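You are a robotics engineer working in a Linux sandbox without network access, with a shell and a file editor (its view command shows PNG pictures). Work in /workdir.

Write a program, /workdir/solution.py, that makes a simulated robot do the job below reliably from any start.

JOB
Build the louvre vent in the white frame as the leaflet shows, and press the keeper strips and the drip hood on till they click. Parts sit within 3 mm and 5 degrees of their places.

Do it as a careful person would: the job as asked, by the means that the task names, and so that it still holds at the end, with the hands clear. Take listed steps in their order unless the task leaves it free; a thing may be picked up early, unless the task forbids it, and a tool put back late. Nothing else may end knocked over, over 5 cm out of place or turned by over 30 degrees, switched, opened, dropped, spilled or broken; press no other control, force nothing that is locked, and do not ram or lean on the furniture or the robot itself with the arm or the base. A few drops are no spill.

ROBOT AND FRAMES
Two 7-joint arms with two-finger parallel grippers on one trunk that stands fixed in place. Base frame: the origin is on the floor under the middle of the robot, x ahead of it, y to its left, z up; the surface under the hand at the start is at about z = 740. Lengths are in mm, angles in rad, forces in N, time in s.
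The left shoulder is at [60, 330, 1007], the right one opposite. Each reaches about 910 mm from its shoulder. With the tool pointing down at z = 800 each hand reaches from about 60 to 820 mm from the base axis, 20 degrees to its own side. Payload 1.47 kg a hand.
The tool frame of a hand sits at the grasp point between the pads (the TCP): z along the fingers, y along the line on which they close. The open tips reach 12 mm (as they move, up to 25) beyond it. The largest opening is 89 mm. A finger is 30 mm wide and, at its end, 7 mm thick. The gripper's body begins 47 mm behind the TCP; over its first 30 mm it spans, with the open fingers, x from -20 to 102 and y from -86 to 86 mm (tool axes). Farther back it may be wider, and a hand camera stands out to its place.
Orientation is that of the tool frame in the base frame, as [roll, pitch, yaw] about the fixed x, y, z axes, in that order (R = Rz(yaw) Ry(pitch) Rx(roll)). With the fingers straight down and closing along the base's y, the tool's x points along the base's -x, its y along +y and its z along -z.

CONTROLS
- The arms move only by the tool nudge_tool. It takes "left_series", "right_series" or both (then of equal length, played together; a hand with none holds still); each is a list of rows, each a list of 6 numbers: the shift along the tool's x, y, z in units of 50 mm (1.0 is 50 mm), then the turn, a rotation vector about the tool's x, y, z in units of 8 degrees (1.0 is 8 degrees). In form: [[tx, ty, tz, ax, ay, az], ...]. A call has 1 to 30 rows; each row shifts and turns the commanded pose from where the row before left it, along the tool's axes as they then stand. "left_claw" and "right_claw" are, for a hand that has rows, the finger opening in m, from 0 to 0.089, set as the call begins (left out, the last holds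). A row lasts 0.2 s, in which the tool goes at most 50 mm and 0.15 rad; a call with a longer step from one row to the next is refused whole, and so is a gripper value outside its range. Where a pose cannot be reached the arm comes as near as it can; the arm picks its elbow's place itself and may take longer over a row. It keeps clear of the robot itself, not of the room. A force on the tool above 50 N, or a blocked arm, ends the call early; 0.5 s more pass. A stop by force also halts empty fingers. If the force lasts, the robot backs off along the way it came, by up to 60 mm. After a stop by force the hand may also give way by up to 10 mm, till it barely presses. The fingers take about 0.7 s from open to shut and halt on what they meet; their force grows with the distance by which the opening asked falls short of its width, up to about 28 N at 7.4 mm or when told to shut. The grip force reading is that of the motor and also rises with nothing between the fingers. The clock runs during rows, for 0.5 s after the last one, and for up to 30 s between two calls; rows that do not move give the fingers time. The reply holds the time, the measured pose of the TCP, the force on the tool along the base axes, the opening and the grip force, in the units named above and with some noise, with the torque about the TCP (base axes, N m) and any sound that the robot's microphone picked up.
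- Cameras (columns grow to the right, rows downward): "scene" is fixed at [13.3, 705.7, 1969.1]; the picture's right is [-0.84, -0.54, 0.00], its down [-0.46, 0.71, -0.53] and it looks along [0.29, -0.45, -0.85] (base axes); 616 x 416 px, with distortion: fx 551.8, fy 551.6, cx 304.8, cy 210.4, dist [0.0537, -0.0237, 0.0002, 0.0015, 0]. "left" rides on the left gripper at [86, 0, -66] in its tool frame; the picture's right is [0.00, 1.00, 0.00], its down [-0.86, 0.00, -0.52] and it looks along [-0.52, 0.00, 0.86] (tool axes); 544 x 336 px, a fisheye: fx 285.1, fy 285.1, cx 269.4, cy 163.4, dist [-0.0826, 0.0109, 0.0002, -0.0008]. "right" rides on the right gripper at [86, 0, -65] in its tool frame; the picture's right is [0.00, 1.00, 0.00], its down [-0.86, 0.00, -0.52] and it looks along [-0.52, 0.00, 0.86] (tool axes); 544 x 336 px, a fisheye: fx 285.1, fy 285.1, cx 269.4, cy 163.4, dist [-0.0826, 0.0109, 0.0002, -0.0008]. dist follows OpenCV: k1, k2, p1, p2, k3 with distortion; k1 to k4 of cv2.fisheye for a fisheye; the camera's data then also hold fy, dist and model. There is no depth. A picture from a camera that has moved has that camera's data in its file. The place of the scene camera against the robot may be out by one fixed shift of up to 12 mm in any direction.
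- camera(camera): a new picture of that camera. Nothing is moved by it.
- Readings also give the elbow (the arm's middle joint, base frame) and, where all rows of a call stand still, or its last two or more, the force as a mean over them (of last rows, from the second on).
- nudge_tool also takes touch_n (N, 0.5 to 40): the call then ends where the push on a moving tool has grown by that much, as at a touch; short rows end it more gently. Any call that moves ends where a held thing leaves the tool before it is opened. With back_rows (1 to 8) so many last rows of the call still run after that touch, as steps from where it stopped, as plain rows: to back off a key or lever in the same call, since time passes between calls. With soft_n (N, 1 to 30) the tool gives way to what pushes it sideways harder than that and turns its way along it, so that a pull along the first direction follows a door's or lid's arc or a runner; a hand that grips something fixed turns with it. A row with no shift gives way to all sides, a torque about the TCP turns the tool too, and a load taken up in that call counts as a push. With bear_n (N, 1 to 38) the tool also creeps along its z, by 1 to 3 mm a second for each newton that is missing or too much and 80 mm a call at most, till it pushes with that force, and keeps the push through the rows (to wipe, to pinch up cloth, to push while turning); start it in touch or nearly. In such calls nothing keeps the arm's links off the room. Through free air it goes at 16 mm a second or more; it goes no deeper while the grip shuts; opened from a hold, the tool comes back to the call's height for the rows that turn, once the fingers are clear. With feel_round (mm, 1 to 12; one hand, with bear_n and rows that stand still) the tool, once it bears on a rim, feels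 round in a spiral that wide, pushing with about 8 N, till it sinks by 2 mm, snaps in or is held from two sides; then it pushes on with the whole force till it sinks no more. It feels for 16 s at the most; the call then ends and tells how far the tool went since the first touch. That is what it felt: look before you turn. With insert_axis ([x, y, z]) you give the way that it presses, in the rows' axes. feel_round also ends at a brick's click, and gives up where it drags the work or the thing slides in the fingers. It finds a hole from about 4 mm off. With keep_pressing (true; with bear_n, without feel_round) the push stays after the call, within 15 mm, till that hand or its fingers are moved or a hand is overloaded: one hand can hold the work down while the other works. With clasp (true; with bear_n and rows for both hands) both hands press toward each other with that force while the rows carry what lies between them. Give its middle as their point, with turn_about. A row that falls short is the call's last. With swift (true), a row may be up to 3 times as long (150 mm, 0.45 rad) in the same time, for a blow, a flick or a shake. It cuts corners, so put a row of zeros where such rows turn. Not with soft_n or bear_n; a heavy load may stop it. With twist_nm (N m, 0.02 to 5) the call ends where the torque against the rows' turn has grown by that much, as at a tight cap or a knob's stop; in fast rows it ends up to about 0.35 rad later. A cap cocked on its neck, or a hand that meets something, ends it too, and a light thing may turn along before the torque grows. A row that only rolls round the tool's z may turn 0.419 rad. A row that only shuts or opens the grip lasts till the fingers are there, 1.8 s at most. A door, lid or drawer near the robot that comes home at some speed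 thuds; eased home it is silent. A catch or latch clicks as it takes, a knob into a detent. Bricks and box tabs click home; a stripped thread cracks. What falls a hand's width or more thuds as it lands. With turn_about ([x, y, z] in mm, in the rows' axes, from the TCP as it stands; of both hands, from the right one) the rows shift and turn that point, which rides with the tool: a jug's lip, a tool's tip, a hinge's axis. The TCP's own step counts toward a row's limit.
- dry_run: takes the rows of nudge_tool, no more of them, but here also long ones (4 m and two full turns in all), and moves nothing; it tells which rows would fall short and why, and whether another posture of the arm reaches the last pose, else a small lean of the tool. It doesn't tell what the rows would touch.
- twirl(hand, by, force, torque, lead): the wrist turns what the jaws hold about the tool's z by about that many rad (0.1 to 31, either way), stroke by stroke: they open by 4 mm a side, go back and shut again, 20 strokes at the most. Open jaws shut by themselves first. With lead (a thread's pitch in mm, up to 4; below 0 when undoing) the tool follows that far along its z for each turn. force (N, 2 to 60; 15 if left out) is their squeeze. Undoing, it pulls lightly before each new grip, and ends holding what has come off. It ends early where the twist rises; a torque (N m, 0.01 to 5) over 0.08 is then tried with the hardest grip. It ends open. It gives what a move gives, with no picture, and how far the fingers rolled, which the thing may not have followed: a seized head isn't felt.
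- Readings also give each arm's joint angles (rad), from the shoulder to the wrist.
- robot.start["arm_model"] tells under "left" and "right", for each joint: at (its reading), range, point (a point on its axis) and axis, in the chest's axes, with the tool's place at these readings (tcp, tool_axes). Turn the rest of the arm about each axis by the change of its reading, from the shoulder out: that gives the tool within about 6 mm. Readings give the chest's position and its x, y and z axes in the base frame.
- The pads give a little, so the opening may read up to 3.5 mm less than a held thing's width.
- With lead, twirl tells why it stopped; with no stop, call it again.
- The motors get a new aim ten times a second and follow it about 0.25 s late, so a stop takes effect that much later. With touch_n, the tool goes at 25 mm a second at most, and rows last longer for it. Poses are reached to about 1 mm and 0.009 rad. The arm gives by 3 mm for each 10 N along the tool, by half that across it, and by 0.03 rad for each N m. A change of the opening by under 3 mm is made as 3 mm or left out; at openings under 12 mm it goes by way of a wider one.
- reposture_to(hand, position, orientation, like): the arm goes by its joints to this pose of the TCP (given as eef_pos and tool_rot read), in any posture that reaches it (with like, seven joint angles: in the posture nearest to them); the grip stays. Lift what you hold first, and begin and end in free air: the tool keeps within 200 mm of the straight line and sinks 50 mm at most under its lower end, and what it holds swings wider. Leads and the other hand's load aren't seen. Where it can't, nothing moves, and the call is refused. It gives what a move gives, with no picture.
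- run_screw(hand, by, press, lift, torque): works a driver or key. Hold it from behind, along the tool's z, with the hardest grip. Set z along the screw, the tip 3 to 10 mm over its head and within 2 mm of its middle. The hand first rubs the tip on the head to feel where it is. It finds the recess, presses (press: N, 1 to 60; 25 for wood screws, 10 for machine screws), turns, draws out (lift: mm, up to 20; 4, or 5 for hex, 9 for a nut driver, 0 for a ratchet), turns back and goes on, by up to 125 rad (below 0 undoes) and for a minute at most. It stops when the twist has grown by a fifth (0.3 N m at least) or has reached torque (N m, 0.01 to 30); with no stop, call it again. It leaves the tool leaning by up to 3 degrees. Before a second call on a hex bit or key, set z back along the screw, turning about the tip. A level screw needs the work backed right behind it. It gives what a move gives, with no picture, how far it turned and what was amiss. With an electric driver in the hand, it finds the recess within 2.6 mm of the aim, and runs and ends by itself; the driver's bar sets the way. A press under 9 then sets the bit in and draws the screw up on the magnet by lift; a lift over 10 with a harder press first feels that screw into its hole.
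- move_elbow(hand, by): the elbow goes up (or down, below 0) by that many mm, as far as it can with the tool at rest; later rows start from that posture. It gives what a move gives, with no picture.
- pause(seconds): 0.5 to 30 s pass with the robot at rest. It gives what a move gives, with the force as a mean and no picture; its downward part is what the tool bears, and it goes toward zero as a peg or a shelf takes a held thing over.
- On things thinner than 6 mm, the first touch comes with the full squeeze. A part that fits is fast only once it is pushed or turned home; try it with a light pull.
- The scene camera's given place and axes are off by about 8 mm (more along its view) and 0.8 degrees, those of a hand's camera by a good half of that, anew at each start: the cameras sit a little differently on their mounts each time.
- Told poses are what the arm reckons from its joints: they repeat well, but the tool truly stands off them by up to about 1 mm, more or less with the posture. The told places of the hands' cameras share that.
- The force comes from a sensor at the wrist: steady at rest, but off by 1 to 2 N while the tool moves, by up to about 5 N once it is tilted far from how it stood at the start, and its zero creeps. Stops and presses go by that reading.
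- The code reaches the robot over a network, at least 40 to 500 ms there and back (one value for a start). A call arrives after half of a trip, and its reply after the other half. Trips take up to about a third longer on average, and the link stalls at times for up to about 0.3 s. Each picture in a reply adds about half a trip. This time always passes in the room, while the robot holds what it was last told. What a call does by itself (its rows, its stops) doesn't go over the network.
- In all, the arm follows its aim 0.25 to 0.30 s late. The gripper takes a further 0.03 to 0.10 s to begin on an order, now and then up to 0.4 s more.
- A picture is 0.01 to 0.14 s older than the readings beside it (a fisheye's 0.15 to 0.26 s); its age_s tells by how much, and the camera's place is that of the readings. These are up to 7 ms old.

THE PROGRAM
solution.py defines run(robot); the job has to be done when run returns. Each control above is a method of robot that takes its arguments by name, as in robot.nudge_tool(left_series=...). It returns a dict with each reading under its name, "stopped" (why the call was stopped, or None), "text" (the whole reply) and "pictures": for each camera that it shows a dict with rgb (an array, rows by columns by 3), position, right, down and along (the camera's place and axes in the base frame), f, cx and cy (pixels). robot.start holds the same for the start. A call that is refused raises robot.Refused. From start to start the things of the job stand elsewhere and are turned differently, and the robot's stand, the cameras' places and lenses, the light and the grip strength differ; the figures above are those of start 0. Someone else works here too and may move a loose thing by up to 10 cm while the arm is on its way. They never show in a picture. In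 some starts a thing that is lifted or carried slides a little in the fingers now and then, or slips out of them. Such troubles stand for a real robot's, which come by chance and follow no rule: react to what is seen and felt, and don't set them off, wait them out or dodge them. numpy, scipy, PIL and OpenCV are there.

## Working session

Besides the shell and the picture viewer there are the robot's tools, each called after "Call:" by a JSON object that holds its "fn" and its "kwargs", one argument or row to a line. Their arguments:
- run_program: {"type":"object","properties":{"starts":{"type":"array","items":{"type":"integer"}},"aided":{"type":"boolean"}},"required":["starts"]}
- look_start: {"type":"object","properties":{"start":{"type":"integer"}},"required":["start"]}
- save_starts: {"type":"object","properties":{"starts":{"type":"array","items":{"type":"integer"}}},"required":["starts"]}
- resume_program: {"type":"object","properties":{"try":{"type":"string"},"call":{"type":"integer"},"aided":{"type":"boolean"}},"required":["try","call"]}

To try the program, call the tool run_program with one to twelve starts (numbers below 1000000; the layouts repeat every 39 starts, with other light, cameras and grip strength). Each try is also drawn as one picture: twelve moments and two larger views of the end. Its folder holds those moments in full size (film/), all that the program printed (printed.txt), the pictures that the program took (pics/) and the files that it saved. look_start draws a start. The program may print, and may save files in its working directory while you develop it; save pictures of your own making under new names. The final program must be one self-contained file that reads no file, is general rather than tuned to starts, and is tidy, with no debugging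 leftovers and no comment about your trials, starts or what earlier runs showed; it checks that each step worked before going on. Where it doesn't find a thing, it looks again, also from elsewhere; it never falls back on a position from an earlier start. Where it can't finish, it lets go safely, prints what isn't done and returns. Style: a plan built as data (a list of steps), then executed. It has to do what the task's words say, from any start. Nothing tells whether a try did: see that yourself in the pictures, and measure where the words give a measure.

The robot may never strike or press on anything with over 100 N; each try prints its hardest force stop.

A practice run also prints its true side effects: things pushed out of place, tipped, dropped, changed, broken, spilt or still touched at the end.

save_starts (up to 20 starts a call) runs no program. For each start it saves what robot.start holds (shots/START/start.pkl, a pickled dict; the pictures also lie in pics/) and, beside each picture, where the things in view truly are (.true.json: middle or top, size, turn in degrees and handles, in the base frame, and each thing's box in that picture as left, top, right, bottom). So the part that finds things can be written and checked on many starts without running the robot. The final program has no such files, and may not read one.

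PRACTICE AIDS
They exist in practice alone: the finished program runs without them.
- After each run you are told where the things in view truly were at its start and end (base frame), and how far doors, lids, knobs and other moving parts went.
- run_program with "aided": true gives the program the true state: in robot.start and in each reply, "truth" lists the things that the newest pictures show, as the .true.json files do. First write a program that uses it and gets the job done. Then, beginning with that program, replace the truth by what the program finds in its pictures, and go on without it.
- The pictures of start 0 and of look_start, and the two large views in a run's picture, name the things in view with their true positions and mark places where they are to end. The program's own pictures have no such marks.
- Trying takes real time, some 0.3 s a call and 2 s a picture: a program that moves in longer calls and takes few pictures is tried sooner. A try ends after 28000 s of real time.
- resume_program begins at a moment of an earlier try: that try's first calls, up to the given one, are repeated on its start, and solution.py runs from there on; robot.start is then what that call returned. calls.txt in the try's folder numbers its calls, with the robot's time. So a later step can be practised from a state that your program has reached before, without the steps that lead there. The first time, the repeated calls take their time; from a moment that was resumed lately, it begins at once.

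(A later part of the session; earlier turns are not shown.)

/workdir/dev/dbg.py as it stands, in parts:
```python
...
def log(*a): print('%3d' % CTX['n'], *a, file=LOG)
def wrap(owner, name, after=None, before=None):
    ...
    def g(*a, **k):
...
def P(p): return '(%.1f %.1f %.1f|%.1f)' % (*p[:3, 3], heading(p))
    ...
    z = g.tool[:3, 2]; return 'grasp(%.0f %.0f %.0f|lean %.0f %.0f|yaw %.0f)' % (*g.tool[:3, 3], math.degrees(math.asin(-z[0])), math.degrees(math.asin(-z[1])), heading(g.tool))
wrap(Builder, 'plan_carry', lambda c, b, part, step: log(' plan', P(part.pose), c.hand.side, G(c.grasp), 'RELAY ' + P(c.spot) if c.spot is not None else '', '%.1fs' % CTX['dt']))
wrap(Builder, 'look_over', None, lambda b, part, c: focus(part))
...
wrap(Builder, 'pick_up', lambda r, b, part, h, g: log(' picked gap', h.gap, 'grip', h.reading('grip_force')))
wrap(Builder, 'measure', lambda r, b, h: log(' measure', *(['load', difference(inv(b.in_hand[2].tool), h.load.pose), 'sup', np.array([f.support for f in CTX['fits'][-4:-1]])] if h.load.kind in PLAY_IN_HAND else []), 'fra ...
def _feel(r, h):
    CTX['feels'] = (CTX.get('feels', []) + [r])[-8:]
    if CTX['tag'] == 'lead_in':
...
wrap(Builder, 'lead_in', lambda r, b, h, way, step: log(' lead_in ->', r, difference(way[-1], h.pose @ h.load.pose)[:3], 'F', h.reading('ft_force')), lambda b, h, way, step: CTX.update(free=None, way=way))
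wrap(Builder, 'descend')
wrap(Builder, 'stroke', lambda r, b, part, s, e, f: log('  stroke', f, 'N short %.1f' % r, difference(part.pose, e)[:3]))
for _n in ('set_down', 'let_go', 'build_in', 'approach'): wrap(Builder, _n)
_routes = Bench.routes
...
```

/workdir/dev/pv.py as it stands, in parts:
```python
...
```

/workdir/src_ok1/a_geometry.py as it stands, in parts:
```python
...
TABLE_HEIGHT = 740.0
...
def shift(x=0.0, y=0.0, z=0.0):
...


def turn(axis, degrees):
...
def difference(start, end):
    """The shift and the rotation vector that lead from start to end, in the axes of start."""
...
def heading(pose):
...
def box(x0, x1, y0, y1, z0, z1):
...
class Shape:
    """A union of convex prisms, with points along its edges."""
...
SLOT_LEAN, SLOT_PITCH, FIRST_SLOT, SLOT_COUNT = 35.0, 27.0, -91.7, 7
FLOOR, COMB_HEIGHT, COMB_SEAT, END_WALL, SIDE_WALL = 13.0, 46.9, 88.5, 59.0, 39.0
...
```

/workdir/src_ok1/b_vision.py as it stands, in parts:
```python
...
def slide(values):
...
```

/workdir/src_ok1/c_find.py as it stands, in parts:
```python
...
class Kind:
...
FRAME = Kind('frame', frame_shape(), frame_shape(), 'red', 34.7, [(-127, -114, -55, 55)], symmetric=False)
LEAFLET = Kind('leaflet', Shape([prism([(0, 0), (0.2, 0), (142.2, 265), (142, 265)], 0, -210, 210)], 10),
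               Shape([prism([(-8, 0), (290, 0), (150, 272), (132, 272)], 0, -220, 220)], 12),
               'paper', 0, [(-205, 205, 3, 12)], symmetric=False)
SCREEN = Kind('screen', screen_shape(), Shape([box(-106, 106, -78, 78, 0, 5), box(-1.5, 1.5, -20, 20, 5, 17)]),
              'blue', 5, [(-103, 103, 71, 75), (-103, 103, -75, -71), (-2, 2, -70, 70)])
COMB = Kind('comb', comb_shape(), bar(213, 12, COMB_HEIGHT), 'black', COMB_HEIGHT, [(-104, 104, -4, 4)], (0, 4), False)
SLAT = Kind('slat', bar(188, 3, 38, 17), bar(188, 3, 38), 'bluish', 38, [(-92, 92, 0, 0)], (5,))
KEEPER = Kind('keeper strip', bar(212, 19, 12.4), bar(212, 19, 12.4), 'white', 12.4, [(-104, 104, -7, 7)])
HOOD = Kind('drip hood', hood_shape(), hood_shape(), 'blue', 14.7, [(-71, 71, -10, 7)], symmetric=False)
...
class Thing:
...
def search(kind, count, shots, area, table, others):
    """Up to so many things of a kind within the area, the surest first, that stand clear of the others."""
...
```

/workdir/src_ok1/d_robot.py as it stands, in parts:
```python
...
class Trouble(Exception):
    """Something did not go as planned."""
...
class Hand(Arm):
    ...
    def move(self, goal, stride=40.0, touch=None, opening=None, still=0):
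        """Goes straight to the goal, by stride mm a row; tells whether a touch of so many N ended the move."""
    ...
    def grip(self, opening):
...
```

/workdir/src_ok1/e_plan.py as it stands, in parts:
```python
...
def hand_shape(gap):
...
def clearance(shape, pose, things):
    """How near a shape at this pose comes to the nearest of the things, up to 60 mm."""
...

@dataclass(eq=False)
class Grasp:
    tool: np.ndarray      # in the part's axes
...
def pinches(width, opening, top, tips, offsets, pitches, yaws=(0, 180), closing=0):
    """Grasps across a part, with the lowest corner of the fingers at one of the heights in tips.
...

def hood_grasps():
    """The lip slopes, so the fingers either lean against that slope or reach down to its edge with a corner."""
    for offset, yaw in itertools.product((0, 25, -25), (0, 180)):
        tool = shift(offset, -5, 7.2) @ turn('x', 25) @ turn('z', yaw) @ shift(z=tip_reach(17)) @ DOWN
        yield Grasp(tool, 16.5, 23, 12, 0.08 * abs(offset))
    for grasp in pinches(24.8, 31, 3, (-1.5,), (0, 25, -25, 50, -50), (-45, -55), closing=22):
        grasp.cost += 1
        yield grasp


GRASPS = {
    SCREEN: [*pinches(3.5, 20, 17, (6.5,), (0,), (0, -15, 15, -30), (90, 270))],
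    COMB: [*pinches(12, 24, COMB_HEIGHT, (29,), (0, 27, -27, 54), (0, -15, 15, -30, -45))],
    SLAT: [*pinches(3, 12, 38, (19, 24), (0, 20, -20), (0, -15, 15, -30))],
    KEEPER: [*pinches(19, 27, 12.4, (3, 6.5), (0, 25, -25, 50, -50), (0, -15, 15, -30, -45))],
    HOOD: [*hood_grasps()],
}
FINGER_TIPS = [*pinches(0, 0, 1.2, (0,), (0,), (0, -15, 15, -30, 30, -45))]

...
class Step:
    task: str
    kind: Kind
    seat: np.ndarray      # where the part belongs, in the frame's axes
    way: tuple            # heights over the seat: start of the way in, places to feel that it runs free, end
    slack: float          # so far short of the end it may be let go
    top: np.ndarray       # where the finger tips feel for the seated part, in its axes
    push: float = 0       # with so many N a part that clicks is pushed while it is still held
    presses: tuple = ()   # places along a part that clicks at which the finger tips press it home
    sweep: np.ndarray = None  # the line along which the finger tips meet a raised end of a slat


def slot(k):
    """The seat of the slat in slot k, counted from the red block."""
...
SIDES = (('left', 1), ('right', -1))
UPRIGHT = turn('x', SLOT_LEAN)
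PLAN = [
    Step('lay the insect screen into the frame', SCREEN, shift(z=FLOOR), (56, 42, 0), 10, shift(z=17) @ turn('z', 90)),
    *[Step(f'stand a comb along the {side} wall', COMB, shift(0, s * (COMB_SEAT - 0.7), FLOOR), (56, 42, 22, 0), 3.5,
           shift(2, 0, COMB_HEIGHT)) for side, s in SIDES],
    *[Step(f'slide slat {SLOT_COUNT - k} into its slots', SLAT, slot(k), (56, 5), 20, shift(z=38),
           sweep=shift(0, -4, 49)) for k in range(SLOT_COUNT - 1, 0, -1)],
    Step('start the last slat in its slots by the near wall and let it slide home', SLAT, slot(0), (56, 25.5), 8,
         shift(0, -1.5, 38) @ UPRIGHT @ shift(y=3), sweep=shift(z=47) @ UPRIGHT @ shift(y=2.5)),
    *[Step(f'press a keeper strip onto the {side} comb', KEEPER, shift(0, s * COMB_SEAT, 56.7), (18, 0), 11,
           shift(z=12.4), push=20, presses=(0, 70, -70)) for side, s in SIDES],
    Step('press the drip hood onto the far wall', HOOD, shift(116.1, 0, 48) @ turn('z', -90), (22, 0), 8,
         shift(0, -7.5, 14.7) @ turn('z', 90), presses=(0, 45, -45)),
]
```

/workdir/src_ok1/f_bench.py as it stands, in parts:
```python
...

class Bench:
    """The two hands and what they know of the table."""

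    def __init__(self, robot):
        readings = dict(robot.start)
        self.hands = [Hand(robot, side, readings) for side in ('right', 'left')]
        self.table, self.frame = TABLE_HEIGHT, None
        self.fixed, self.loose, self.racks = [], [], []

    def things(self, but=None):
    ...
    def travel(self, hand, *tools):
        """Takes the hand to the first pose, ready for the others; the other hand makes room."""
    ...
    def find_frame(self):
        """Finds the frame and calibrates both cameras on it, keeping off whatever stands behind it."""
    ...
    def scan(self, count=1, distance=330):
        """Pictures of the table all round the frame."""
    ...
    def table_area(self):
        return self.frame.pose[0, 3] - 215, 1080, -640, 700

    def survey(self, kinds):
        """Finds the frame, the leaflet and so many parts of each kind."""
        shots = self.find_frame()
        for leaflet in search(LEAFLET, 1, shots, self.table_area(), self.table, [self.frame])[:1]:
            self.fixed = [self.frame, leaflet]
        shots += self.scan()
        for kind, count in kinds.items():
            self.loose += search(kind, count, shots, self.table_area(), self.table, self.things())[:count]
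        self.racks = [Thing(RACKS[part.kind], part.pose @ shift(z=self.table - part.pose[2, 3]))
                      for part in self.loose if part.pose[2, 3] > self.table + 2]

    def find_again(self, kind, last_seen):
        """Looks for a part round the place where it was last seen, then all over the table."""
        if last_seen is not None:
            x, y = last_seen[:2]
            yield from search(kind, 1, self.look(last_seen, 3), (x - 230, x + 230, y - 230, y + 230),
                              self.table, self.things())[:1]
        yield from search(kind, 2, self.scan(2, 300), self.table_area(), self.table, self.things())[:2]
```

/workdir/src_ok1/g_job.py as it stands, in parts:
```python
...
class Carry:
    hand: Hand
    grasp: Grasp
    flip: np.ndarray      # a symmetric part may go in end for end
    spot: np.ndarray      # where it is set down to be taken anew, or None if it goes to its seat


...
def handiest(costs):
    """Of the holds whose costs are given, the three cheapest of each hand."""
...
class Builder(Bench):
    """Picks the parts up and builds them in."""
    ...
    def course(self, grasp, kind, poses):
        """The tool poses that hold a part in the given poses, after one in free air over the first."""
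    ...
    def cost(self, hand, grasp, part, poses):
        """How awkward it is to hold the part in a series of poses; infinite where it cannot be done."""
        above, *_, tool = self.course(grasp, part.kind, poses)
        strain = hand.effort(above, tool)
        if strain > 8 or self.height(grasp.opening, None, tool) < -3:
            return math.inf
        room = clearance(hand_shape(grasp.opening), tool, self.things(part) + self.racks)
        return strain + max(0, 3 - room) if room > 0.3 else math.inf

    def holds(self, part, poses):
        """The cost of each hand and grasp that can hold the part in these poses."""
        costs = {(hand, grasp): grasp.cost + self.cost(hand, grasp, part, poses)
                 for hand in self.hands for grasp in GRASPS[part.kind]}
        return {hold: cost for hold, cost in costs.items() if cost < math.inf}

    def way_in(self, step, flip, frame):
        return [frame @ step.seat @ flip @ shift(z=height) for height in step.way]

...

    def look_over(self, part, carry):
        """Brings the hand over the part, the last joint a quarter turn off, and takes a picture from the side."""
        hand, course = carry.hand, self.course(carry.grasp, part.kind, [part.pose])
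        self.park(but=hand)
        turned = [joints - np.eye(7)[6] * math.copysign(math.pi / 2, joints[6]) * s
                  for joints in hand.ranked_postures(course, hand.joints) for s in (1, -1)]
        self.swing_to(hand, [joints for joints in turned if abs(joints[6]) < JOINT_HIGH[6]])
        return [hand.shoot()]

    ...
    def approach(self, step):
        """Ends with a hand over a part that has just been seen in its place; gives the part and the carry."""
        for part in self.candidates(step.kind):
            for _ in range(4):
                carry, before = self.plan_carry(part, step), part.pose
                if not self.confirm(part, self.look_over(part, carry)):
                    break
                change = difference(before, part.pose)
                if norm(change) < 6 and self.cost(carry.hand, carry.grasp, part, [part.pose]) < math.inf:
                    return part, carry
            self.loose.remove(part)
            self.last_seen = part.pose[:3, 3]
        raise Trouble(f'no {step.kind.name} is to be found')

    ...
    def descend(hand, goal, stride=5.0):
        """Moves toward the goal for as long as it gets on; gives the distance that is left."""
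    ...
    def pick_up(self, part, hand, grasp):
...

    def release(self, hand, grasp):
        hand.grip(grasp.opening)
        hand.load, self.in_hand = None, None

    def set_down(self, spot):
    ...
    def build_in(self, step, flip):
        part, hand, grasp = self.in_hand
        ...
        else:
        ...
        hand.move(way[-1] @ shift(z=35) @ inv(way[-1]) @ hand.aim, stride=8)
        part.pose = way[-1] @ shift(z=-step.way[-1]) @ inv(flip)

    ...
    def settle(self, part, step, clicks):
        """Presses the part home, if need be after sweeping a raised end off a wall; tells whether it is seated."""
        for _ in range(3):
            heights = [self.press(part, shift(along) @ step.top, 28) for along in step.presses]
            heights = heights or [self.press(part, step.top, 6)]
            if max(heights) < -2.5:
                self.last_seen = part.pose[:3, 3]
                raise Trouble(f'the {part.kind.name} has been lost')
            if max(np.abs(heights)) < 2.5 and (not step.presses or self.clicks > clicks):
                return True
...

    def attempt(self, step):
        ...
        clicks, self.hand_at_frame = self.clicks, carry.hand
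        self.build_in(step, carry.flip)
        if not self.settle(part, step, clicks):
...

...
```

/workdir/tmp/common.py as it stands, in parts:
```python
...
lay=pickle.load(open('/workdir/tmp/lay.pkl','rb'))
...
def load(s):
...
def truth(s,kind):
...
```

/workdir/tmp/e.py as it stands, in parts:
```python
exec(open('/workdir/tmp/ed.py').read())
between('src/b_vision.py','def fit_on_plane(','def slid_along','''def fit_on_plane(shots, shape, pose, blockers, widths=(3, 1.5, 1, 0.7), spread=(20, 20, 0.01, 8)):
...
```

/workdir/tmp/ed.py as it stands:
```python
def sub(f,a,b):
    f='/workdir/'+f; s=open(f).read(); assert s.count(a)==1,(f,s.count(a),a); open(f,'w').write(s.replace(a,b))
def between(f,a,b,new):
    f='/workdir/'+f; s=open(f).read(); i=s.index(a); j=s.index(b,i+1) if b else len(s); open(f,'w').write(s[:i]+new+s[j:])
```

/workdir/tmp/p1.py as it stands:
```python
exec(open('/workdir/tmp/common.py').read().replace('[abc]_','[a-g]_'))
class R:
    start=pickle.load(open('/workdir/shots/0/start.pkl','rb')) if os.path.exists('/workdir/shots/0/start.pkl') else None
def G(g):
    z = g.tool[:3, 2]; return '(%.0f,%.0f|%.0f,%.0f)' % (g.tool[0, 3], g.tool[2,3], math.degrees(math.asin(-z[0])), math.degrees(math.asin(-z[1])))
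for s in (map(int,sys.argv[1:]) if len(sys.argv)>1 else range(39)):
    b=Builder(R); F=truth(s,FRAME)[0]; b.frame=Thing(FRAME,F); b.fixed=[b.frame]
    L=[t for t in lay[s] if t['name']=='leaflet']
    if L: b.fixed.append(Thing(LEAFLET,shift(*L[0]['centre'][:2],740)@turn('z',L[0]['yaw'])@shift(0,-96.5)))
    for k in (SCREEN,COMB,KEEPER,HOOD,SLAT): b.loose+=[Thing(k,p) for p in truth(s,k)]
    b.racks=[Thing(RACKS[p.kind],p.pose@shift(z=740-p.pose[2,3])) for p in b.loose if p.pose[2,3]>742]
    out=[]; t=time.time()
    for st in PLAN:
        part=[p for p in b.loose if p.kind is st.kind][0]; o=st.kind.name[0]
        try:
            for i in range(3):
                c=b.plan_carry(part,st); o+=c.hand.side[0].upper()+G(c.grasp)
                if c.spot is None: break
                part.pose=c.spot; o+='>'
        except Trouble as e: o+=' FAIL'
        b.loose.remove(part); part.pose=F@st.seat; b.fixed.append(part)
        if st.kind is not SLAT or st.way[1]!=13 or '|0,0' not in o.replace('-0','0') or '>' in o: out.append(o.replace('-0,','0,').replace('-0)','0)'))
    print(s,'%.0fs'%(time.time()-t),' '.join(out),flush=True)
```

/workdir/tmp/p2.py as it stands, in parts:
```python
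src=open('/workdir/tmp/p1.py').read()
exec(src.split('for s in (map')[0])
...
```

```bash
cd /workdir && sed -i "s#f'/workdir/src/{n}.py'#f'src/{n}.py'#" tmp/x.py && python3 tmp/x.py && echo "
A,B,C,D,E,F,G=[f'src/{n}.py' for n in 'a_geometry b_vision c_find d_robot e_plan f_bench g_job'.split()]" >> tmp/ed.py && cat > tmp/x.py <<'E'
exec(open('/workdir/tmp/ed.py').read())
between(E,'def hood_grasps','GRASPS = {','')
sub(E,'''    HOOD: [*hood_grasps()],
}
''','''    HOOD: [*pinches(24.8, 32, 6, (-11,), (45, -45, 54, -54), (0, -15, 15, -30, -45))],
}
# The hood's sloping lip holds only by its very edge, so on the table it can just be slid; it is lifted by an overhang.
SLIDING = [*pinches(24.8, 32, 3, (1,), (0,), (0, -15, -30, -45), closing=22)]
''')
sub(E,'''    push: float = 0 ''','''    variants: tuple = AS_IT_IS  # turns of the part on its way in that do as well
    push: float = 0 ''')
sub(E,'''@dataclass
class Step:''','''AS_IT_IS = (np.eye(4),)
EITHER_END = (np.eye(4), turn('z', 180))
LEANING = tuple(shift(0, -7.5, 11) @ turn('x', angle) @ shift(0, 7.5, -11) for angle in (0, 4, 8, 12))


@dataclass
class Step:''')
between(E,'PLAN = [',None,'''PLAN = [
    Step('lay the insect screen into the frame', SCREEN, shift(z=FLOOR), (56, 42, 0), 10,
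         shift(z=17) @ turn('z', 90), EITHER_END),
    *[Step(f'stand a comb along the {side} wall', COMB, shift(0, s * (COMB_SEAT - 0.7), FLOOR), (56, 42, 22, 0), 3.5,
           shift(2, 0, COMB_HEIGHT)) for side, s in SIDES],
    *[Step(f'slide slat {SLOT_COUNT - k} into its slots', SLAT, slot(k), (56, 5), 20,
           shift(z=38), EITHER_END, sweep=shift(0, -4, 49)) for k in range(SLOT_COUNT - 1, 0, -1)],
    Step('start the last slat in its slots by the near wall and let it slide home', SLAT, slot(0), (56, 25.5), 8,
         shift(0, -1.5, 38) @ UPRIGHT @ shift(y=3), EITHER_END, sweep=shift(z=47) @ UPRIGHT @ shift(y=2.5)),
    *[Step(f'press a keeper strip onto the {side} comb', KEEPER, shift(0, s * COMB_SEAT, 56.7), (18, 0), 11,
           shift(z=12.4), EITHER_END, push=20, presses=(0, 70, -70)) for side, s in SIDES],
    Step('press the drip hood onto the far wall', HOOD, shift(116.1, 0, 48) @ turn('z', -90), (22, 0), 9.5,
         shift(0, -7.5, 14.7) @ turn('z', 90), LEANING, presses=(0, 45, -45)),
]
''')
between(F,'RACKS = ','class Bench','''

def obstacle(*limits):
    shape = Shape([box(*limits)], 20)
    return Kind('obstacle', shape, shape, '', 0, [])


RACKS = {SLAT: obstacle(-62, 62, -15, 15, 0, 20), COMB: obstacle(-58, 58, -20, 20, 0, 20)}
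TABLE_TOP, ARM_BASE = obstacle(-2, 900, -900, 900, -40, 0), obstacle(-75, 75, -75, 75, -300, 60)


''')
sub(F,'''        self.table, self.frame = TABLE_HEIGHT, None
        self.fixed, self.loose, self.racks = [], [], []
''','''        self.table, self.frame, self.top = TABLE_HEIGHT, None, None
        self.fixed, self.loose = [], []
        self.furniture = [Thing(ARM_BASE, shift(*hand.shoulder)) for hand in self.hands]
''')
sub(F,'''        return self.frame.pose[0, 3] - 215, 1080, -640, 700''','''        return self.top.pose[0, 3] - 70, 1080, -640, 700''')
between(F,'        shots = self.find_frame()','    def find_again','''        shots = self.find_frame()
        for leaflet in search(LEAFLET, 1, shots, (self.frame.pose[0, 3], 1080, -640, 700), self.table, [self.frame])[:1]:
            self.fixed = [self.frame, leaflet]
        shots += self.scan()
        self.top = Thing(TABLE_TOP, table_edge(shots, self.frame.pose))
        for kind, count in kinds.items():
            self.loose += search(kind, count, shots, self.table_area(), self.table, self.things())[:count]
        self.furniture += [Thing(RACKS[part.kind], part.pose @ shift(z=self.table - part.pose[2, 3]))
                           for part in self.loose if part.pose[2, 3] > self.table + 2]

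''')
sub(F,'"""Finds the frame, the leaflet and so many parts of each kind."""','"""Finds the frame, the leaflet, the table\'s edge and so many parts of each kind."""')
between(G,'    flip: np.ndarray','\n\nPLAY_IN_HAND','''    variant: np.ndarray = None  # how the part is turned on its way into its seat, if it goes there
    track: tuple = ()           # else the poses through which it goes to a spot where it is taken anew
''')
sub(G,'''        if strain > 8 or self.height(grasp.opening, None, tool) < -3:
            return math.inf
        room = clearance(hand_shape(grasp.opening), tool, self.things(part) + self.racks)
''','''        if strain > 8:
            return math.inf
        room = clearance(hand_shape(grasp.opening), tool, [self.top, *self.things(part), *self.furniture])
''')
between(G,'    def holds(','    def look_over','''    def holds(self, part, poses, grasps):
        """The cost of each hand and grasp that can hold the part in these poses."""
        costs = {(hand, grasp): grasp.cost + self.cost(hand, grasp, part, poses)
                 for hand in self.hands for grasp in grasps}
        return {hold: cost for hold, cost in costs.items() if cost < math.inf}

    @staticmethod
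    def way_in(step, variant, frame):
        return [frame @ step.seat @ variant @ shift(z=height) for height in step.way]

    def seating(self, hold, part, step):
        """The cost of leading the part into its seat with this hold, and the variant that is best for that."""
        costs = [40 * math.sqrt(1 - variant[2, 2]) + self.cost(*hold, part, self.way_in(step, variant, self.frame.pose))
                 for variant in step.variants]
        return min(costs), step.variants[np.argmin(costs)]

    def relays(self, part, picks, ends):
        """Yields cost and carry for the ways to set a part down at a spot from which it can go to its seat."""
        firsts, seconds = handiest(picks), handiest(ends)
        for x, y, angle in itertools.product(range(-90, 211, 60), (-330, -260, -190, 190, 260, 330), range(0, 360, 30)):
            spot = self.frame.pose @ shift(x, y) @ turn('z', angle)
            if clearance(part.kind.hull, spot, self.things(part) + self.furniture) > 40:
                onward = min((ends[hold] + self.cost(*hold, part, [spot]) for hold in seconds), default=math.inf)
                for hold in firsts if onward < math.inf else ():
                    yield onward + picks[hold] + self.cost(*hold, part, [spot]), Carry(*hold, track=(spot,))

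    def tracks(self, part, ends):
        """Yields cost and track for the ways to slide a part over the table's edge, or at least nearer to it."""
        for y in (-320, -285, -355):
            corners = [shift(*(self.frame.pose @ shift(x, y) - part.pose)[:3, 3]) @ part.pose for x in (90, 180)]
            yield 40, (corners[0],)
            for angle in (0, 180):
                end = self.top.pose @ shift(20, y) @ turn('z', angle)
                onward = min((cost + self.cost(*hold, part, [end]) for hold, cost in ends.items()), default=math.inf)
                yield from ((onward, track) for track in [(end,), *[(corner, end) for corner in corners]])

    def slides(self, part, ends):
        """Yields cost and carry for the free tracks along which a hand can slide the part."""
        firsts = self.holds(part, [part.pose], SLIDING)
        for cost, track in self.tracks(part, ends):
            poses = [pose for a, b in zip((part.pose, *track), track) for pose in between(a, b, 25, 15)[1:]]
            rooms = [clearance(part.kind.hull, pose, self.things(part) + self.furniture) for pose in poses]
            for hand, grasp in handiest(firsts) if cost < math.inf and min(rooms) > 3 else ():
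                tools = [pose @ grasp.tool for pose in (part.pose, *poses[::-3][::-1])]
                effort = hand.follow(tools)[1].min(initial=math.inf) * len(tools) / 3 + 30 / min(rooms)
                yield cost + grasp.cost + effort + sum(self.cost(hand, grasp, part, [pose]) for pose in track), \\
                    Carry(hand, grasp, track=track)

    def plan_carry(self, part, step):
        """Chooses hand and grasp; if none serves at both ends, the part first goes to a handier spot."""
        picks, options = self.holds(part, [part.pose], GRASPS[part.kind]), []
        for hold, picking in picks.items():
            seating, variant = self.seating(hold, part, step)
            options.append((picking + seating, Carry(*hold, variant)))
        if all(cost == math.inf for cost, _ in options):
            ends = {hold: self.seating(hold, part, step)[0] + hold[1].cost
                    for hold in itertools.product(self.hands, GRASPS[part.kind])}
            ends = {hold: cost for hold, cost in ends.items() if cost < math.inf}
            options = self.slides(part, ends) if part.kind is HOOD else self.relays(part, picks, ends)
        cost, carry = min(options, key=lambda option: option[0], default=(math.inf, None))
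        if cost == math.inf:
            raise Trouble(f'the {part.kind.name} cannot be reached')
        return carry

''')
sub(G,'''    def release(self''','''    def slide(self, part, hand, grasp, track):
        """Pinches the part with the finger tips on the table, and slides it along the track."""
        poses = [pose for a, b in zip((part.pose, *track), track) for pose in between(a, b, 80, 30)]
        above, tool, *onward = self.course(grasp, None, poses)
        self.travel(hand, above, tool, *onward)
        hand.move(above, opening=grasp.opening, still=3)
        self.descend(hand, shift(z=3) @ tool)
        hand.move(shift(z=-5) @ tool, stride=1, touch=3)
        height = (hand.pose - tool)[2, 3]
        if height > 2:
            raise Trouble(f'something keeps the hand from the {part.kind.name}')
        hand.grip(grasp.closing)
        try:
            for pose in track:
                if hand.move(shift(z=height - 0.7) @ pose @ grasp.tool, stride=5, touch=15):
                    raise Trouble(f'the {part.kind.name} has run into something')
        finally:
            reached = hand.pose @ inv(grasp.tool)
            part.pose, part.merit = shift(*reached[:2, 3], self.table) @ turn('z', heading(reached)), 2.0
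            hand.grip(grasp.opening)

    def release(self''')
sub(G,'''        for _ in range(3):
            part, carry = self.approach(step)
            self.pick_up(part, carry.hand, carry.grasp)
            if carry.spot is None:
                break
            self.set_down(carry.spot)
''','''        for _ in range(4):
            part, carry = self.approach(step)
            if carry.grasp in SLIDING:
                self.slide(part, carry.hand, carry.grasp, carry.track)
                continue
            self.pick_up(part, carry.hand, carry.grasp)
            if not carry.track:
                break
            self.set_down(carry.track[-1])
''')
s=open('/workdir/'+G).read().replace('carry.flip','carry.variant').replace('step, flip','step, variant').replace('inv(flip)','inv(variant)'); open('/workdir/'+G,'w').write(s)
sub('dev/dbg.py',"'RELAY ' + P(c.spot) if c.spot is not None else ''","' > '.join(map(P, c.track)) if c.track else 'lean %.0f' % math.degrees(math.acos(min(1, c.variant[2, 2])))")
sub('dev/dbg.py',"wrap(Builder, 'descend')","wrap(Builder, 'descend')\nwrap(Builder, 'slide', lambda r, b, part, h, g, t: log(' slid to', P(part.pose)))\nwrap(globals(), 'table_edge', lambda r, shots, f: log('edge', difference(f, r)[0]))")
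open('/workdir/tmp/p1.py','w').write('''exec(open('/workdir/tmp/common.py').read().replace('[abc]_','[a-g]_'))
class R:
    start=pickle.load(open('/workdir/shots/0/start.pkl','rb'))
def G(g):
    z = g.tool[:3, 2]; return '(%d,%d|%d,%d)' % tuple(round(v) for v in (g.tool[0, 3], g.tool[2,3], math.degrees(math.asin(-z[0])), math.degrees(math.asin(-z[1]))))
def setup(s):
    b=Builder(R); F=truth(s,FRAME)[0]; b.frame=Thing(FRAME,F); b.fixed=[b.frame]; b.top=Thing(TABLE_TOP,F@shift(-199))
    L=[t for t in lay[s] if t['name']=='leaflet']
    if L: b.fixed.append(Thing(LEAFLET,shift(*L[0]['centre'][:2],740)@turn('z',L[0]['yaw'])@shift(0,-96.5)))
    for k in (SCREEN,COMB,KEEPER,HOOD,SLAT): b.loose+=[Thing(k,p) for p in truth(s,k)]
    b.furniture+=[Thing(RACKS[p.kind],p.pose@shift(z=740-p.pose[2,3])) for p in b.loose if p.pose[2,3]>742]
    return b,F
#MAIN
KS=os.environ.get('K','ibwdl')
for s in (map(int,sys.argv[1:]) if len(sys.argv)>1 else range(39)):
    b,F=setup(s); out=[]; t=time.time()
    for st in PLAN:
        part=[p for p in b.loose if p.kind is st.kind][0]; o=st.kind.name[0]
        if st.kind.name[0] in KS or 'K' not in os.environ:
            try:
                for i in range(4):
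                    c=b.plan_carry(part,st); o+=c.hand.side[0].upper()+G(c.grasp)
                    if not c.track: o+='' if c.variant[2,2]>0.9999 else 'LEAN%.0f'%math.degrees(math.acos(c.variant[2,2])); break
                    part.pose=c.track[-1]; o+=''.join('>%d,%d|%d'%(*(p-F)[:2,3],heading(p)) for p in c.track)+' '
            except Trouble as e: o+=' FAIL'
            if st.kind is not SLAT or 'FAIL' in o or '>' in o: out.append(o)
        b.loose.remove(part); part.pose=F@st.seat; b.fixed.append(part)
    print(s,'%.0fs'%(time.time()-t),' '.join(out),flush=True)
''')
E
python3 tmp/x.py && export OMP_NUM_THREADS=1 OPENBLAS_NUM_THREADS=1 && (K=d python3 tmp/p1.py $(seq 0 19) > tmp/o1.txt 2>&1 & K=d python3 tmp/p1.py $(seq 20 38) > tmp/o2.txt 2>&1; wait; cat tmp/o1.txt tmp/o2.txt)
```

```text
0 3s dR(0,26|0,0)>-179,-320|180 L(45,14|0,0)
1 3s dR(0,26|0,0)>-179,-320|0 L(-45,14|0,0)
2 4s dR(0,26|0,0)>-179,-355|0 R(-42,17|15,0)
3 4s dR(6,29|-15,0)>-179,-285|0 L(-45,14|0,0)
4 4s dR(0,26|0,0)>-179,-320|180 L(45,14|0,0)
5 4s dR(0,26|0,0)>-179,-355|0 L(-45,14|0,0)
6 4s dR(0,26|0,0)>-179,-320|180 L(45,14|0,0)
7 3s dR(0,30|30,0)>-179,-355|180 R(48,17|15,0)
8 4s dR(6,29|-15,0)>-179,-285|0 L(-45,14|0,0)
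9 4s dR(-6,29|15,0)>-179,-355|180 R(42,17|-15,0)
10 3s dR(0,26|0,0)>90,-355|-74>-179,-355|0 R(-42,17|15,0)
11 4s dR(0,26|0,0)>-179,-285|180 L(45,14|0,0)
12 3s dR(0,26|0,0)>90,-355|-84>-179,-355|0 L(-48,17|-15,0)
13 3s dR(0,26|0,0)>-179,-355|180 R(42,17|-15,0)
14 5s dR(0,26|0,0)>90,-320|-114>-179,-320|180 L(45,14|0,0)
15 4s dR(7,29|45,0)>-179,-355|0 L(-45,14|0,0)
16 3s dR(-6,29|15,0)>90,-355|-143>-179,-355|0 L(-48,17|-15,0)
17 3s dR(0,26|0,0)>-179,-285|0 L(-45,14|0,0)
18 3s dR(0,26|0,0)>-179,-285|0 L(-45,14|0,0)
19 3s dR(0,30|30,0)>-179,-320|180 R(51,18|30,0)
20 3s dR(0,30|-30,0)>-179,-355|0 R(-42,17|15,0)
21 4s dR(0,26|0,0)>-179,-320|0 L(-45,14|0,0)
22 3s dR(-7,29|-45,0)>180,-355|79>-179,-355|180 L(45,14|0,0)
23 3s dR(0,26|0,0)>-179,-285|0 L(-48,17|-15,0)
24 3s dR(0,26|0,0)>-179,-285|0 L(-45,14|0,0)
25 3s dR(0,26|0,0)>90,-355|-109>-179,-355|180 R(42,17|-15,0)
26 4s dR(0,26|0,0)>-179,-355|0 R(-42,17|15,0)
27 4s dR(6,29|-15,0)>-179,-320|0 L(-45,14|0,0)
28 4s dR(0,26|0,0)>-179,-285|180 L(45,14|0,0)
29 3s dR(0,26|0,0)>90,-355|59>-179,-355|0 R(-42,17|15,0)
30 2s dR(0,26|0,0)>-179,-355|180 R(48,17|15,0)
31 4s dR(0,26|0,0)>-179,-320|180 L(45,14|0,0)
32 1s d FAIL
33 2s dR(0,26|0,0)>90,-355|-89>-179,-355|180 R(48,17|15,0)
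34 2s dR(0,26|0,0)>-179,-355|0 R(-39,18|30,0)
35 3s dR(6,29|-15,0)>-179,-355|0 R(-38,17|45,0)
36 4s dR(0,26|0,0)>-179,-285|180 L(45,14|0,0)
37 3s dR(0,26|0,0)>-179,-355|0 R(-42,17|15,0)
38 1s dR(0,26|0,0)>-179,-285|0 L(-48,17|-15,0)LEAN12
```

```bash
cd /workdir && export OMP_NUM_THREADS=1 OPENBLAS_NUM_THREADS=1 && cat > tmp/p2.py <<'E'
exec(open('/workdir/tmp/p1.py').read().split('#MAIN')[0])
for s in (32,38,7):
    b,F=setup(s); st=PLAN[-1]; part=[p for p in b.loose if p.kind is HOOD][0]
    for k in PLAN[:-1]: b.fixed.append(Thing(k.kind,F@k.seat))
    b.loose=[part]
    for a in (0,4,8,12,15,18):
        v=shift(0,-7.5,11)@turn('x',a)@shift(0,7.5,-11); out=[]
        for h in b.hands:
            for g in GRASPS[HOOD]:
                ab,*_,t=b.course(g,HOOD,b.way_in(st,v,F)); e=h.effort(t)
                if e<99: out.append((round(e,1),round(h.effort(ab),1),h.side[0],G(g),round(clearance(hand_shape(32),t,b.fixed),1),round(ab[2,3]-t[2,3])))
        print(s,a,[(float(o[0]),float(o[1]),*o[2:4],float(o[4]),o[5]) for o in sorted(out)[:5]])
E
python3 tmp/p2.py
```

```text
32 0 []
32 4 [(2.2, 2.3, 'l', '(-51,18|-30,0)', 1.7, 68), (2.2, 2.3, 'l', '(-60,18|-30,0)', -0.5, 68), (2.4, inf, 'l', '(-57,17|-15,0)', 4.5, 68), (2.4, inf, 'l', '(-57,17|-15,0)', 4.5, 68), (2.6, inf, 'l', '(-48,17|-15,0)', 4.5, 68)]
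32 8 [(0.9, 0.9, 'l', '(-57,17|-15,0)', 3.8, 69), (0.9, 0.9, 'l', '(-57,17|-15,0)', 3.8, 69), (0.9, 1.0, 'l', '(-48,17|-15,0)', 4.0, 69), (0.9, 1.0, 'l', '(-48,17|-15,0)', 4.0, 69), (1.0, 0.8, 'l', '(-51,18|-30,0)', 0.5, 69)]
32 12 [(0.3, 0.2, 'l', '(-48,17|-15,0)', 2.5, 70), (0.3, 0.2, 'l', '(-48,17|-15,0)', 2.5, 70), (0.3, 0.2, 'l', '(-57,17|-15,0)', 2.5, 70), (0.3, 0.2, 'l', '(-57,17|-15,0)', 2.5, 70), (0.4, 0.2, 'l', '(-51,18|-30,0)', -0.7, 70)]
32 15 [(0.1, 0.0, 'l', '(-57,17|-15,0)', 1.0, 70), (0.1, 0.0, 'l', '(-57,17|-15,0)', 1.0, 70), (0.2, 0.0, 'l', '(-48,17|-15,0)', 1.3, 70), (0.2, 0.0, 'l', '(-48,17|-15,0)', 1.3, 70), (0.2, 0.1, 'l', '(-54,14|0,0)', 1.1, 71)]
32 18 [(0.1, 0.0, 'l', '(-45,14|0,0)', -0.1, 71), (0.1, 0.0, 'l', '(-45,14|0,0)', -0.1, 71), (0.1, 0.0, 'l', '(-48,17|-15,0)', 0.1, 71), (0.1, 0.0, 'l', '(-48,17|-15,0)', 0.1, 71), (0.1, 0.0, 'l', '(-54,14|0,0)', -0.1, 71)]
38 0 []
38 4 [(3.5, 2.9, 'l', '(-61,17|-45,0)', -6.1, 69), (3.7, 3.1, 'l', '(-52,17|-45,0)', -4.7, 69)]
38 8 [(1.7, 1.5, 'l', '(-60,18|-30,0)', -1.2, 69), (1.8, 1.6, 'l', '(-51,18|-30,0)', 0.5, 69), (2.0, 1.4, 'l', '(-61,17|-45,0)', -5.7, 69), (2.1, 1.5, 'l', '(-52,17|-45,0)', -6.1, 69), (2.7, inf, 'l', '(-57,17|-15,0)', 3.8, 69)]
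38 12 [(0.8, 0.5, 'l', '(-60,18|-30,0)', -2.8, 70), (0.9, 0.6, 'l', '(-51,18|-30,0)', -0.7, 70), (1.1, 0.9, 'l', '(-57,17|-15,0)', 2.5, 70), (1.1, 0.9, 'l', '(-57,17|-15,0)', 2.5, 70), (1.2, 0.7, 'l', '(-52,17|-45,0)', -7.4, 70)]
38 15 [(0.5, 0.2, 'l', '(-51,18|-30,0)', -1.6, 70), (0.5, 0.2, 'l', '(-60,18|-30,0)', -4.2, 70), (0.5, 0.3, 'l', '(-57,17|-15,0)', 1.0, 70), (0.5, 0.3, 'l', '(-57,17|-15,0)', 1.0, 70), (0.6, 0.4, 'l', '(-48,17|-15,0)', 1.3, 70)]
38 18 [(0.3, 0.1, 'l', '(-48,17|-15,0)', 0.1, 71), (0.3, 0.1, 'l', '(-48,17|-15,0)', 0.1, 71), (0.3, 0.1, 'l', '(-51,18|-30,0)', -2.4, 70), (0.3, 0.1, 'l', '(-57,17|-15,0)', -0.5, 71), (0.3, 0.1, 'l', '(-57,17|-15,0)', -0.5, 71)]
7 0 [(0.6, 0.4, 'r', '(61,17|45,0)', -5.0, 68), (0.6, 0.6, 'r', '(60,18|30,0)', 0.2, 68), (0.7, 0.5, 'r', '(52,17|45,0)', -3.4, 68), (0.7, 0.7, 'r', '(51,18|30,0)', 2.9, 68), (0.8, 0.6, 'l', '(-52,17|-45,0)', -3.4, 68)]
7 4 [(0.3, 0.2, 'r', '(51,18|30,0)', 1.7, 68), (0.3, 0.2, 'r', '(60,18|30,0)', -0.5, 68), (0.4, 0.2, 'r', '(61,17|45,0)', -6.1, 69), (0.4, 0.3, 'l', '(-60,18|-30,0)', -0.5, 68), (0.4, 0.3, 'r', '(52,17|45,0)', -4.7, 69)]
7 8 [(0.1, 0.1, 'r', '(57,17|15,0)', 3.8, 69), (0.1, 0.1, 'r', '(57,17|15,0)', 3.8, 69), (0.2, 0.1, 'l', '(-51,18|-30,0)', 0.5, 69), (0.2, 0.1, 'l', '(-60,18|-30,0)', -1.2, 69), (0.2, 0.1, 'r', '(48,17|15,0)', 4.0, 69)]
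7 12 [(0.1, 0.0, 'l', '(-48,17|-15,0)', 2.5, 70), (0.1, 0.0, 'l', '(-48,17|-15,0)', 2.5, 70), (0.1, 0.0, 'l', '(-57,17|-15,0)', 2.5, 70), (0.1, 0.0, 'l', '(-57,17|-15,0)', 2.5, 70), (0.1, 0.0, 'r', '(48,17|15,0)', 2.5, 70)]
7 15 [(0.1, 0.0, 'l', '(-48,17|-15,0)', 1.3, 70), (0.1, 0.0, 'l', '(-48,17|-15,0)', 1.3, 70), (0.1, 0.0, 'l', '(-57,17|-15,0)', 1.0, 70), (0.1, 0.0, 'l', '(-57,17|-15,0)', 1.0, 70), (0.1, 0.0, 'r', '(45,14|0,0)', 1.1, 71)]
7 18 [(0.0, 0.0, 'r', '(57,17|15,0)', -0.5, 71), (0.0, 0.0, 'r', '(57,17|15,0)', -0.5, 71), (0.1, 0.0, 'l', '(-48,17|-15,0)', 0.1, 71), (0.1, 0.0, 'l', '(-48,17|-15,0)', 0.1, 71), (0.1, 0.0, 'l', '(-57,17|-15,0)', -0.5, 71)]
```

```bash
cd /workdir && export OMP_NUM_THREADS=1 OPENBLAS_NUM_THREADS=1 && cat > tmp/p2.py <<'E'
exec(open('/workdir/tmp/p1.py').read().split('#MAIN')[0])
for s,k in ((32,HOOD),(22,HOOD),(38,KEEPER),(32,KEEPER)):
    b,F=setup(s)
    for part in [p for p in b.loose if p.kind is k]:
      print(s,part.pose[:3,3],heading(part.pose))
      for roll in (0,-8,8,-15,15,-25,25):
        out=[]
        for h in b.hands:
            for g in (SLIDING if k is HOOD else GRASPS[k]):
                g=Grasp(turn('x',roll)@g.tool,g.width,g.opening,0,0)
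                ab,t=b.course(g,k,[part.pose]); e=h.effort(t)
                if e<99: out.append((round(e,1),round(h.effort(ab),1),h.side[0],G(g),round(clearance(hand_shape(32),t,b.fixed),1),round(ab[2,3]-t[2,3])))
        print('  ',roll,[(float(o[0]),float(o[1]),*o[2:4],float(o[4]),o[5]) for o in sorted(out)[:4]])
E
python3 tmp/p2.py
```

```text
32 [818. -29. 740.] 75.0
   0 []
   -8 [(3.2, 1.9, 'r', '(-7,29|-45,6)', 13.8, 106)]
   8 []
   -15 [(1.6, 0.7, 'r', '(-7,28|-45,11)', 11.1, 109), (2.4, 1.6, 'r', '(0,29|-30,13)', 8.5, 109)]
   15 []
   -25 [(0.8, 0.2, 'r', '(0,27|-30,21)', 7.6, 112), (1.0, 0.3, 'r', '(-7,26|-45,17)', 9.6, 112), (2.0, 1.4, 'r', '(6,26|-15,24)', 7.5, 113)]
   25 []
22 [756.  42. 740.] 79.0
   0 [(2.0, 1.1, 'r', '(-7,29|-45,0)', 12.6, 105)]
   -8 [(0.9, 0.4, 'r', '(-7,29|-45,6)', 5.7, 106), (1.5, 1.0, 'r', '(0,30|-30,7)', 5.4, 106), (2.4, 2.3, 'l', '(0,30|30,7)', 9.9, 106), (2.4, inf, 'l', '(-6,29|15,8)', 6.7, 106)]
   8 []
   -15 [(0.5, 0.3, 'l', '(-6,28|15,14)', -1.3, 109), (0.6, 0.2, 'r', '(0,29|-30,13)', -2.6, 109), (0.7, 0.3, 'l', '(0,29|30,13)', 1.3, 109), (0.7, 0.3, 'r', '(-7,28|-45,11)', 0.9, 109)]
   15 []
   -25 [(0.2, 0.0, 'l', '(-6,26|15,24)', -7.9, 113), (0.2, 0.0, 'l', '(0,23|0,25)', -9.1, 113), (0.2, 0.0, 'l', '(0,23|0,25)', -7.9, 113), (0.4, 0.1, 'l', '(0,27|30,21)', -5.2, 112)]
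   25 []
38 [766. 370. 740.] -81.0
   0 [(1.7, 2.7, 'l', '(-50,28|0,0)', 60.0, 105), (1.7, 2.7, 'l', '(-50,28|0,0)', 60.0, 105), (1.7, inf, 'l', '(-50,31|0,0)', 60.0, 105), (1.7, inf, 'l', '(-50,31|0,0)', 60.0, 105)]
   -8 []
   8 [(0.2, 0.1, 'l', '(-2,31|-15,-8)', 60.0, 105), (0.2, 0.1, 'l', '(-2,31|-15,-8)', 60.0, 105), (0.2, 0.1, 'l', '(-24,34|-15,-8)', 60.0, 105), (0.2, 0.1, 'l', '(-24,34|-15,-8)', 60.0, 105)]
   -15 []
   15 [(0.1, 0.0, 'l', '(-1,33|15,-14)', 60.0, 105), (0.1, 0.0, 'l', '(-1,33|15,-14)', 60.0, 105), (0.1, 0.0, 'l', '(-2,30|-15,-14)', 60.0, 106), (0.1, 0.0, 'l', '(-2,30|-15,-14)', 60.0, 106)]
   -25 []
   25 [(0.0, 0.0, 'l', '(-25,25|0,-25)', 60.0, 111), (0.0, 0.0, 'l', '(-25,25|0,-25)', 60.0, 111), (0.0, 0.0, 'l', '(-25,29|0,-25)', 60.0, 107), (0.0, 0.0, 'l', '(-25,29|0,-25)', 60.0, 107)]
38 [891. 238. 740.] 107.0
   0 []
   -8 []
   8 []
   -15 []
   15 []
   -25 [(1.4, 0.8, 'l', '(52,32|30,21)', 60.0, 106), (1.6, 0.8, 'l', '(53,29|30,21)', 60.0, 109), (1.6, 1.1, 'l', '(49,31|15,24)', 52.3, 107), (1.6, 1.1, 'l', '(49,31|15,24)', 60.0, 107)]
   25 []
32 [766. 430. 740.] 86.0
   0 [(1.3, 1.8, 'l', '(-49,34|-15,0)', 28.5, 105), (1.3, 1.8, 'l', '(-49,34|-15,0)', 60.0, 105), (1.3, 1.8, 'l', '(-52,31|-15,0)', 25.0, 105), (1.3, 1.8, 'l', '(-52,31|-15,0)', 60.0, 105)]
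   -8 [(0.2, 0.0, 'l', '(-49,34|-15,8)', 29.3, 105), (0.2, 0.0, 'l', '(-49,34|-15,8)', 60.0, 105), (0.2, 0.0, 'l', '(-52,31|-15,8)', 25.8, 105), (0.2, 0.0, 'l', '(-52,31|-15,8)', 60.0, 105)]
   8 []
   -15 [(0.1, 0.0, 'l', '(-2,30|-15,14)', 56.4, 106), (0.1, 0.0, 'l', '(-2,30|-15,14)', 60.0, 106), (0.1, 0.0, 'l', '(-24,33|-15,14)', 39.8, 105), (0.1, 0.0, 'l', '(-24,33|-15,14)', 60.0, 105)]
   15 []
   -25 [(0.0, 0.0, 'l', '(-25,25|0,25)', 49.0, 111), (0.0, 0.0, 'l', '(-25,25|0,25)', 60.0, 111), (0.0, 0.0, 'l', '(-25,29|0,25)', 49.5, 107), (0.0, 0.0, 'l', '(-25,29|0,25)', 60.0, 107)]
   25 []
32 [917. 471. 740.] 6.000000000000001
   0 [(0.6, 0.1, 'l', '(-57,31|-45,0)', 60.0, 105), (0.6, 0.1, 'l', '(-57,35|-45,0)', 60.0, 105), (1.6, 0.5, 'l', '(-32,35|-45,0)', 60.0, 105), (1.6, 0.6, 'l', '(-32,31|-45,0)', 60.0, 105)]
   -8 [(0.7, 0.2, 'l', '(-57,31|-45,6)', 60.0, 105), (0.7, 0.2, 'l', '(-57,34|-45,6)', 60.0, 105), (1.8, 0.7, 'l', '(-32,31|-45,6)', 60.0, 105), (1.8, 0.7, 'l', '(-32,34|-45,6)', 60.0, 105)]
   8 [(0.6, 0.1, 'l', '(-57,31|-45,-6)', 60.0, 105), (0.6, 0.1, 'l', '(-57,34|-45,-6)', 60.0, 105), (1.5, 0.5, 'l', '(-32,34|-45,-6)', 60.0, 105), (1.6, 0.5, 'l', '(-32,31|-45,-6)', 60.0, 105)]
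   -15 [(0.9, 0.3, 'l', '(-57,30|-45,11)', 60.0, 106), (0.9, 0.3, 'l', '(-57,34|-45,11)', 60.0, 105), (2.0, 0.8, 'l', '(-32,34|-45,11)', 60.0, 105), (2.1, 0.8, 'l', '(-32,30|-45,11)', 60.0, 106)]
   15 [(0.7, 0.2, 'l', '(-57,30|-45,-11)', 60.0, 106), (0.7, 0.2, 'l', '(-57,34|-45,-11)', 60.0, 105), (1.6, 0.5, 'l', '(-32,34|-45,-11)', 60.0, 105), (1.7, 0.5, 'l', '(-32,30|-45,-11)', 60.0, 106)]
   -25 [(1.2, 0.4, 'l', '(-57,28|-45,17)', 60.0, 109), (1.2, 0.4, 'l', '(-57,31|-45,17)', 60.0, 106), (2.7, 1.1, 'l', '(-32,28|-45,17)', 60.0, 109), (2.7, 1.2, 'l', '(-32,31|-45,17)', 60.0, 106)]
   25 [(0.9, 0.3, 'l', '(-57,31|-45,-17)', 60.0, 106), (1.0, 0.3, 'l', '(-57,28|-45,-17)', 60.0, 109), (1.9, 0.7, 'l', '(-32,31|-45,-17)', 60.0, 106), (2.0, 0.7, 'l', '(-32,28|-45,-17)', 60.0, 109)]
```

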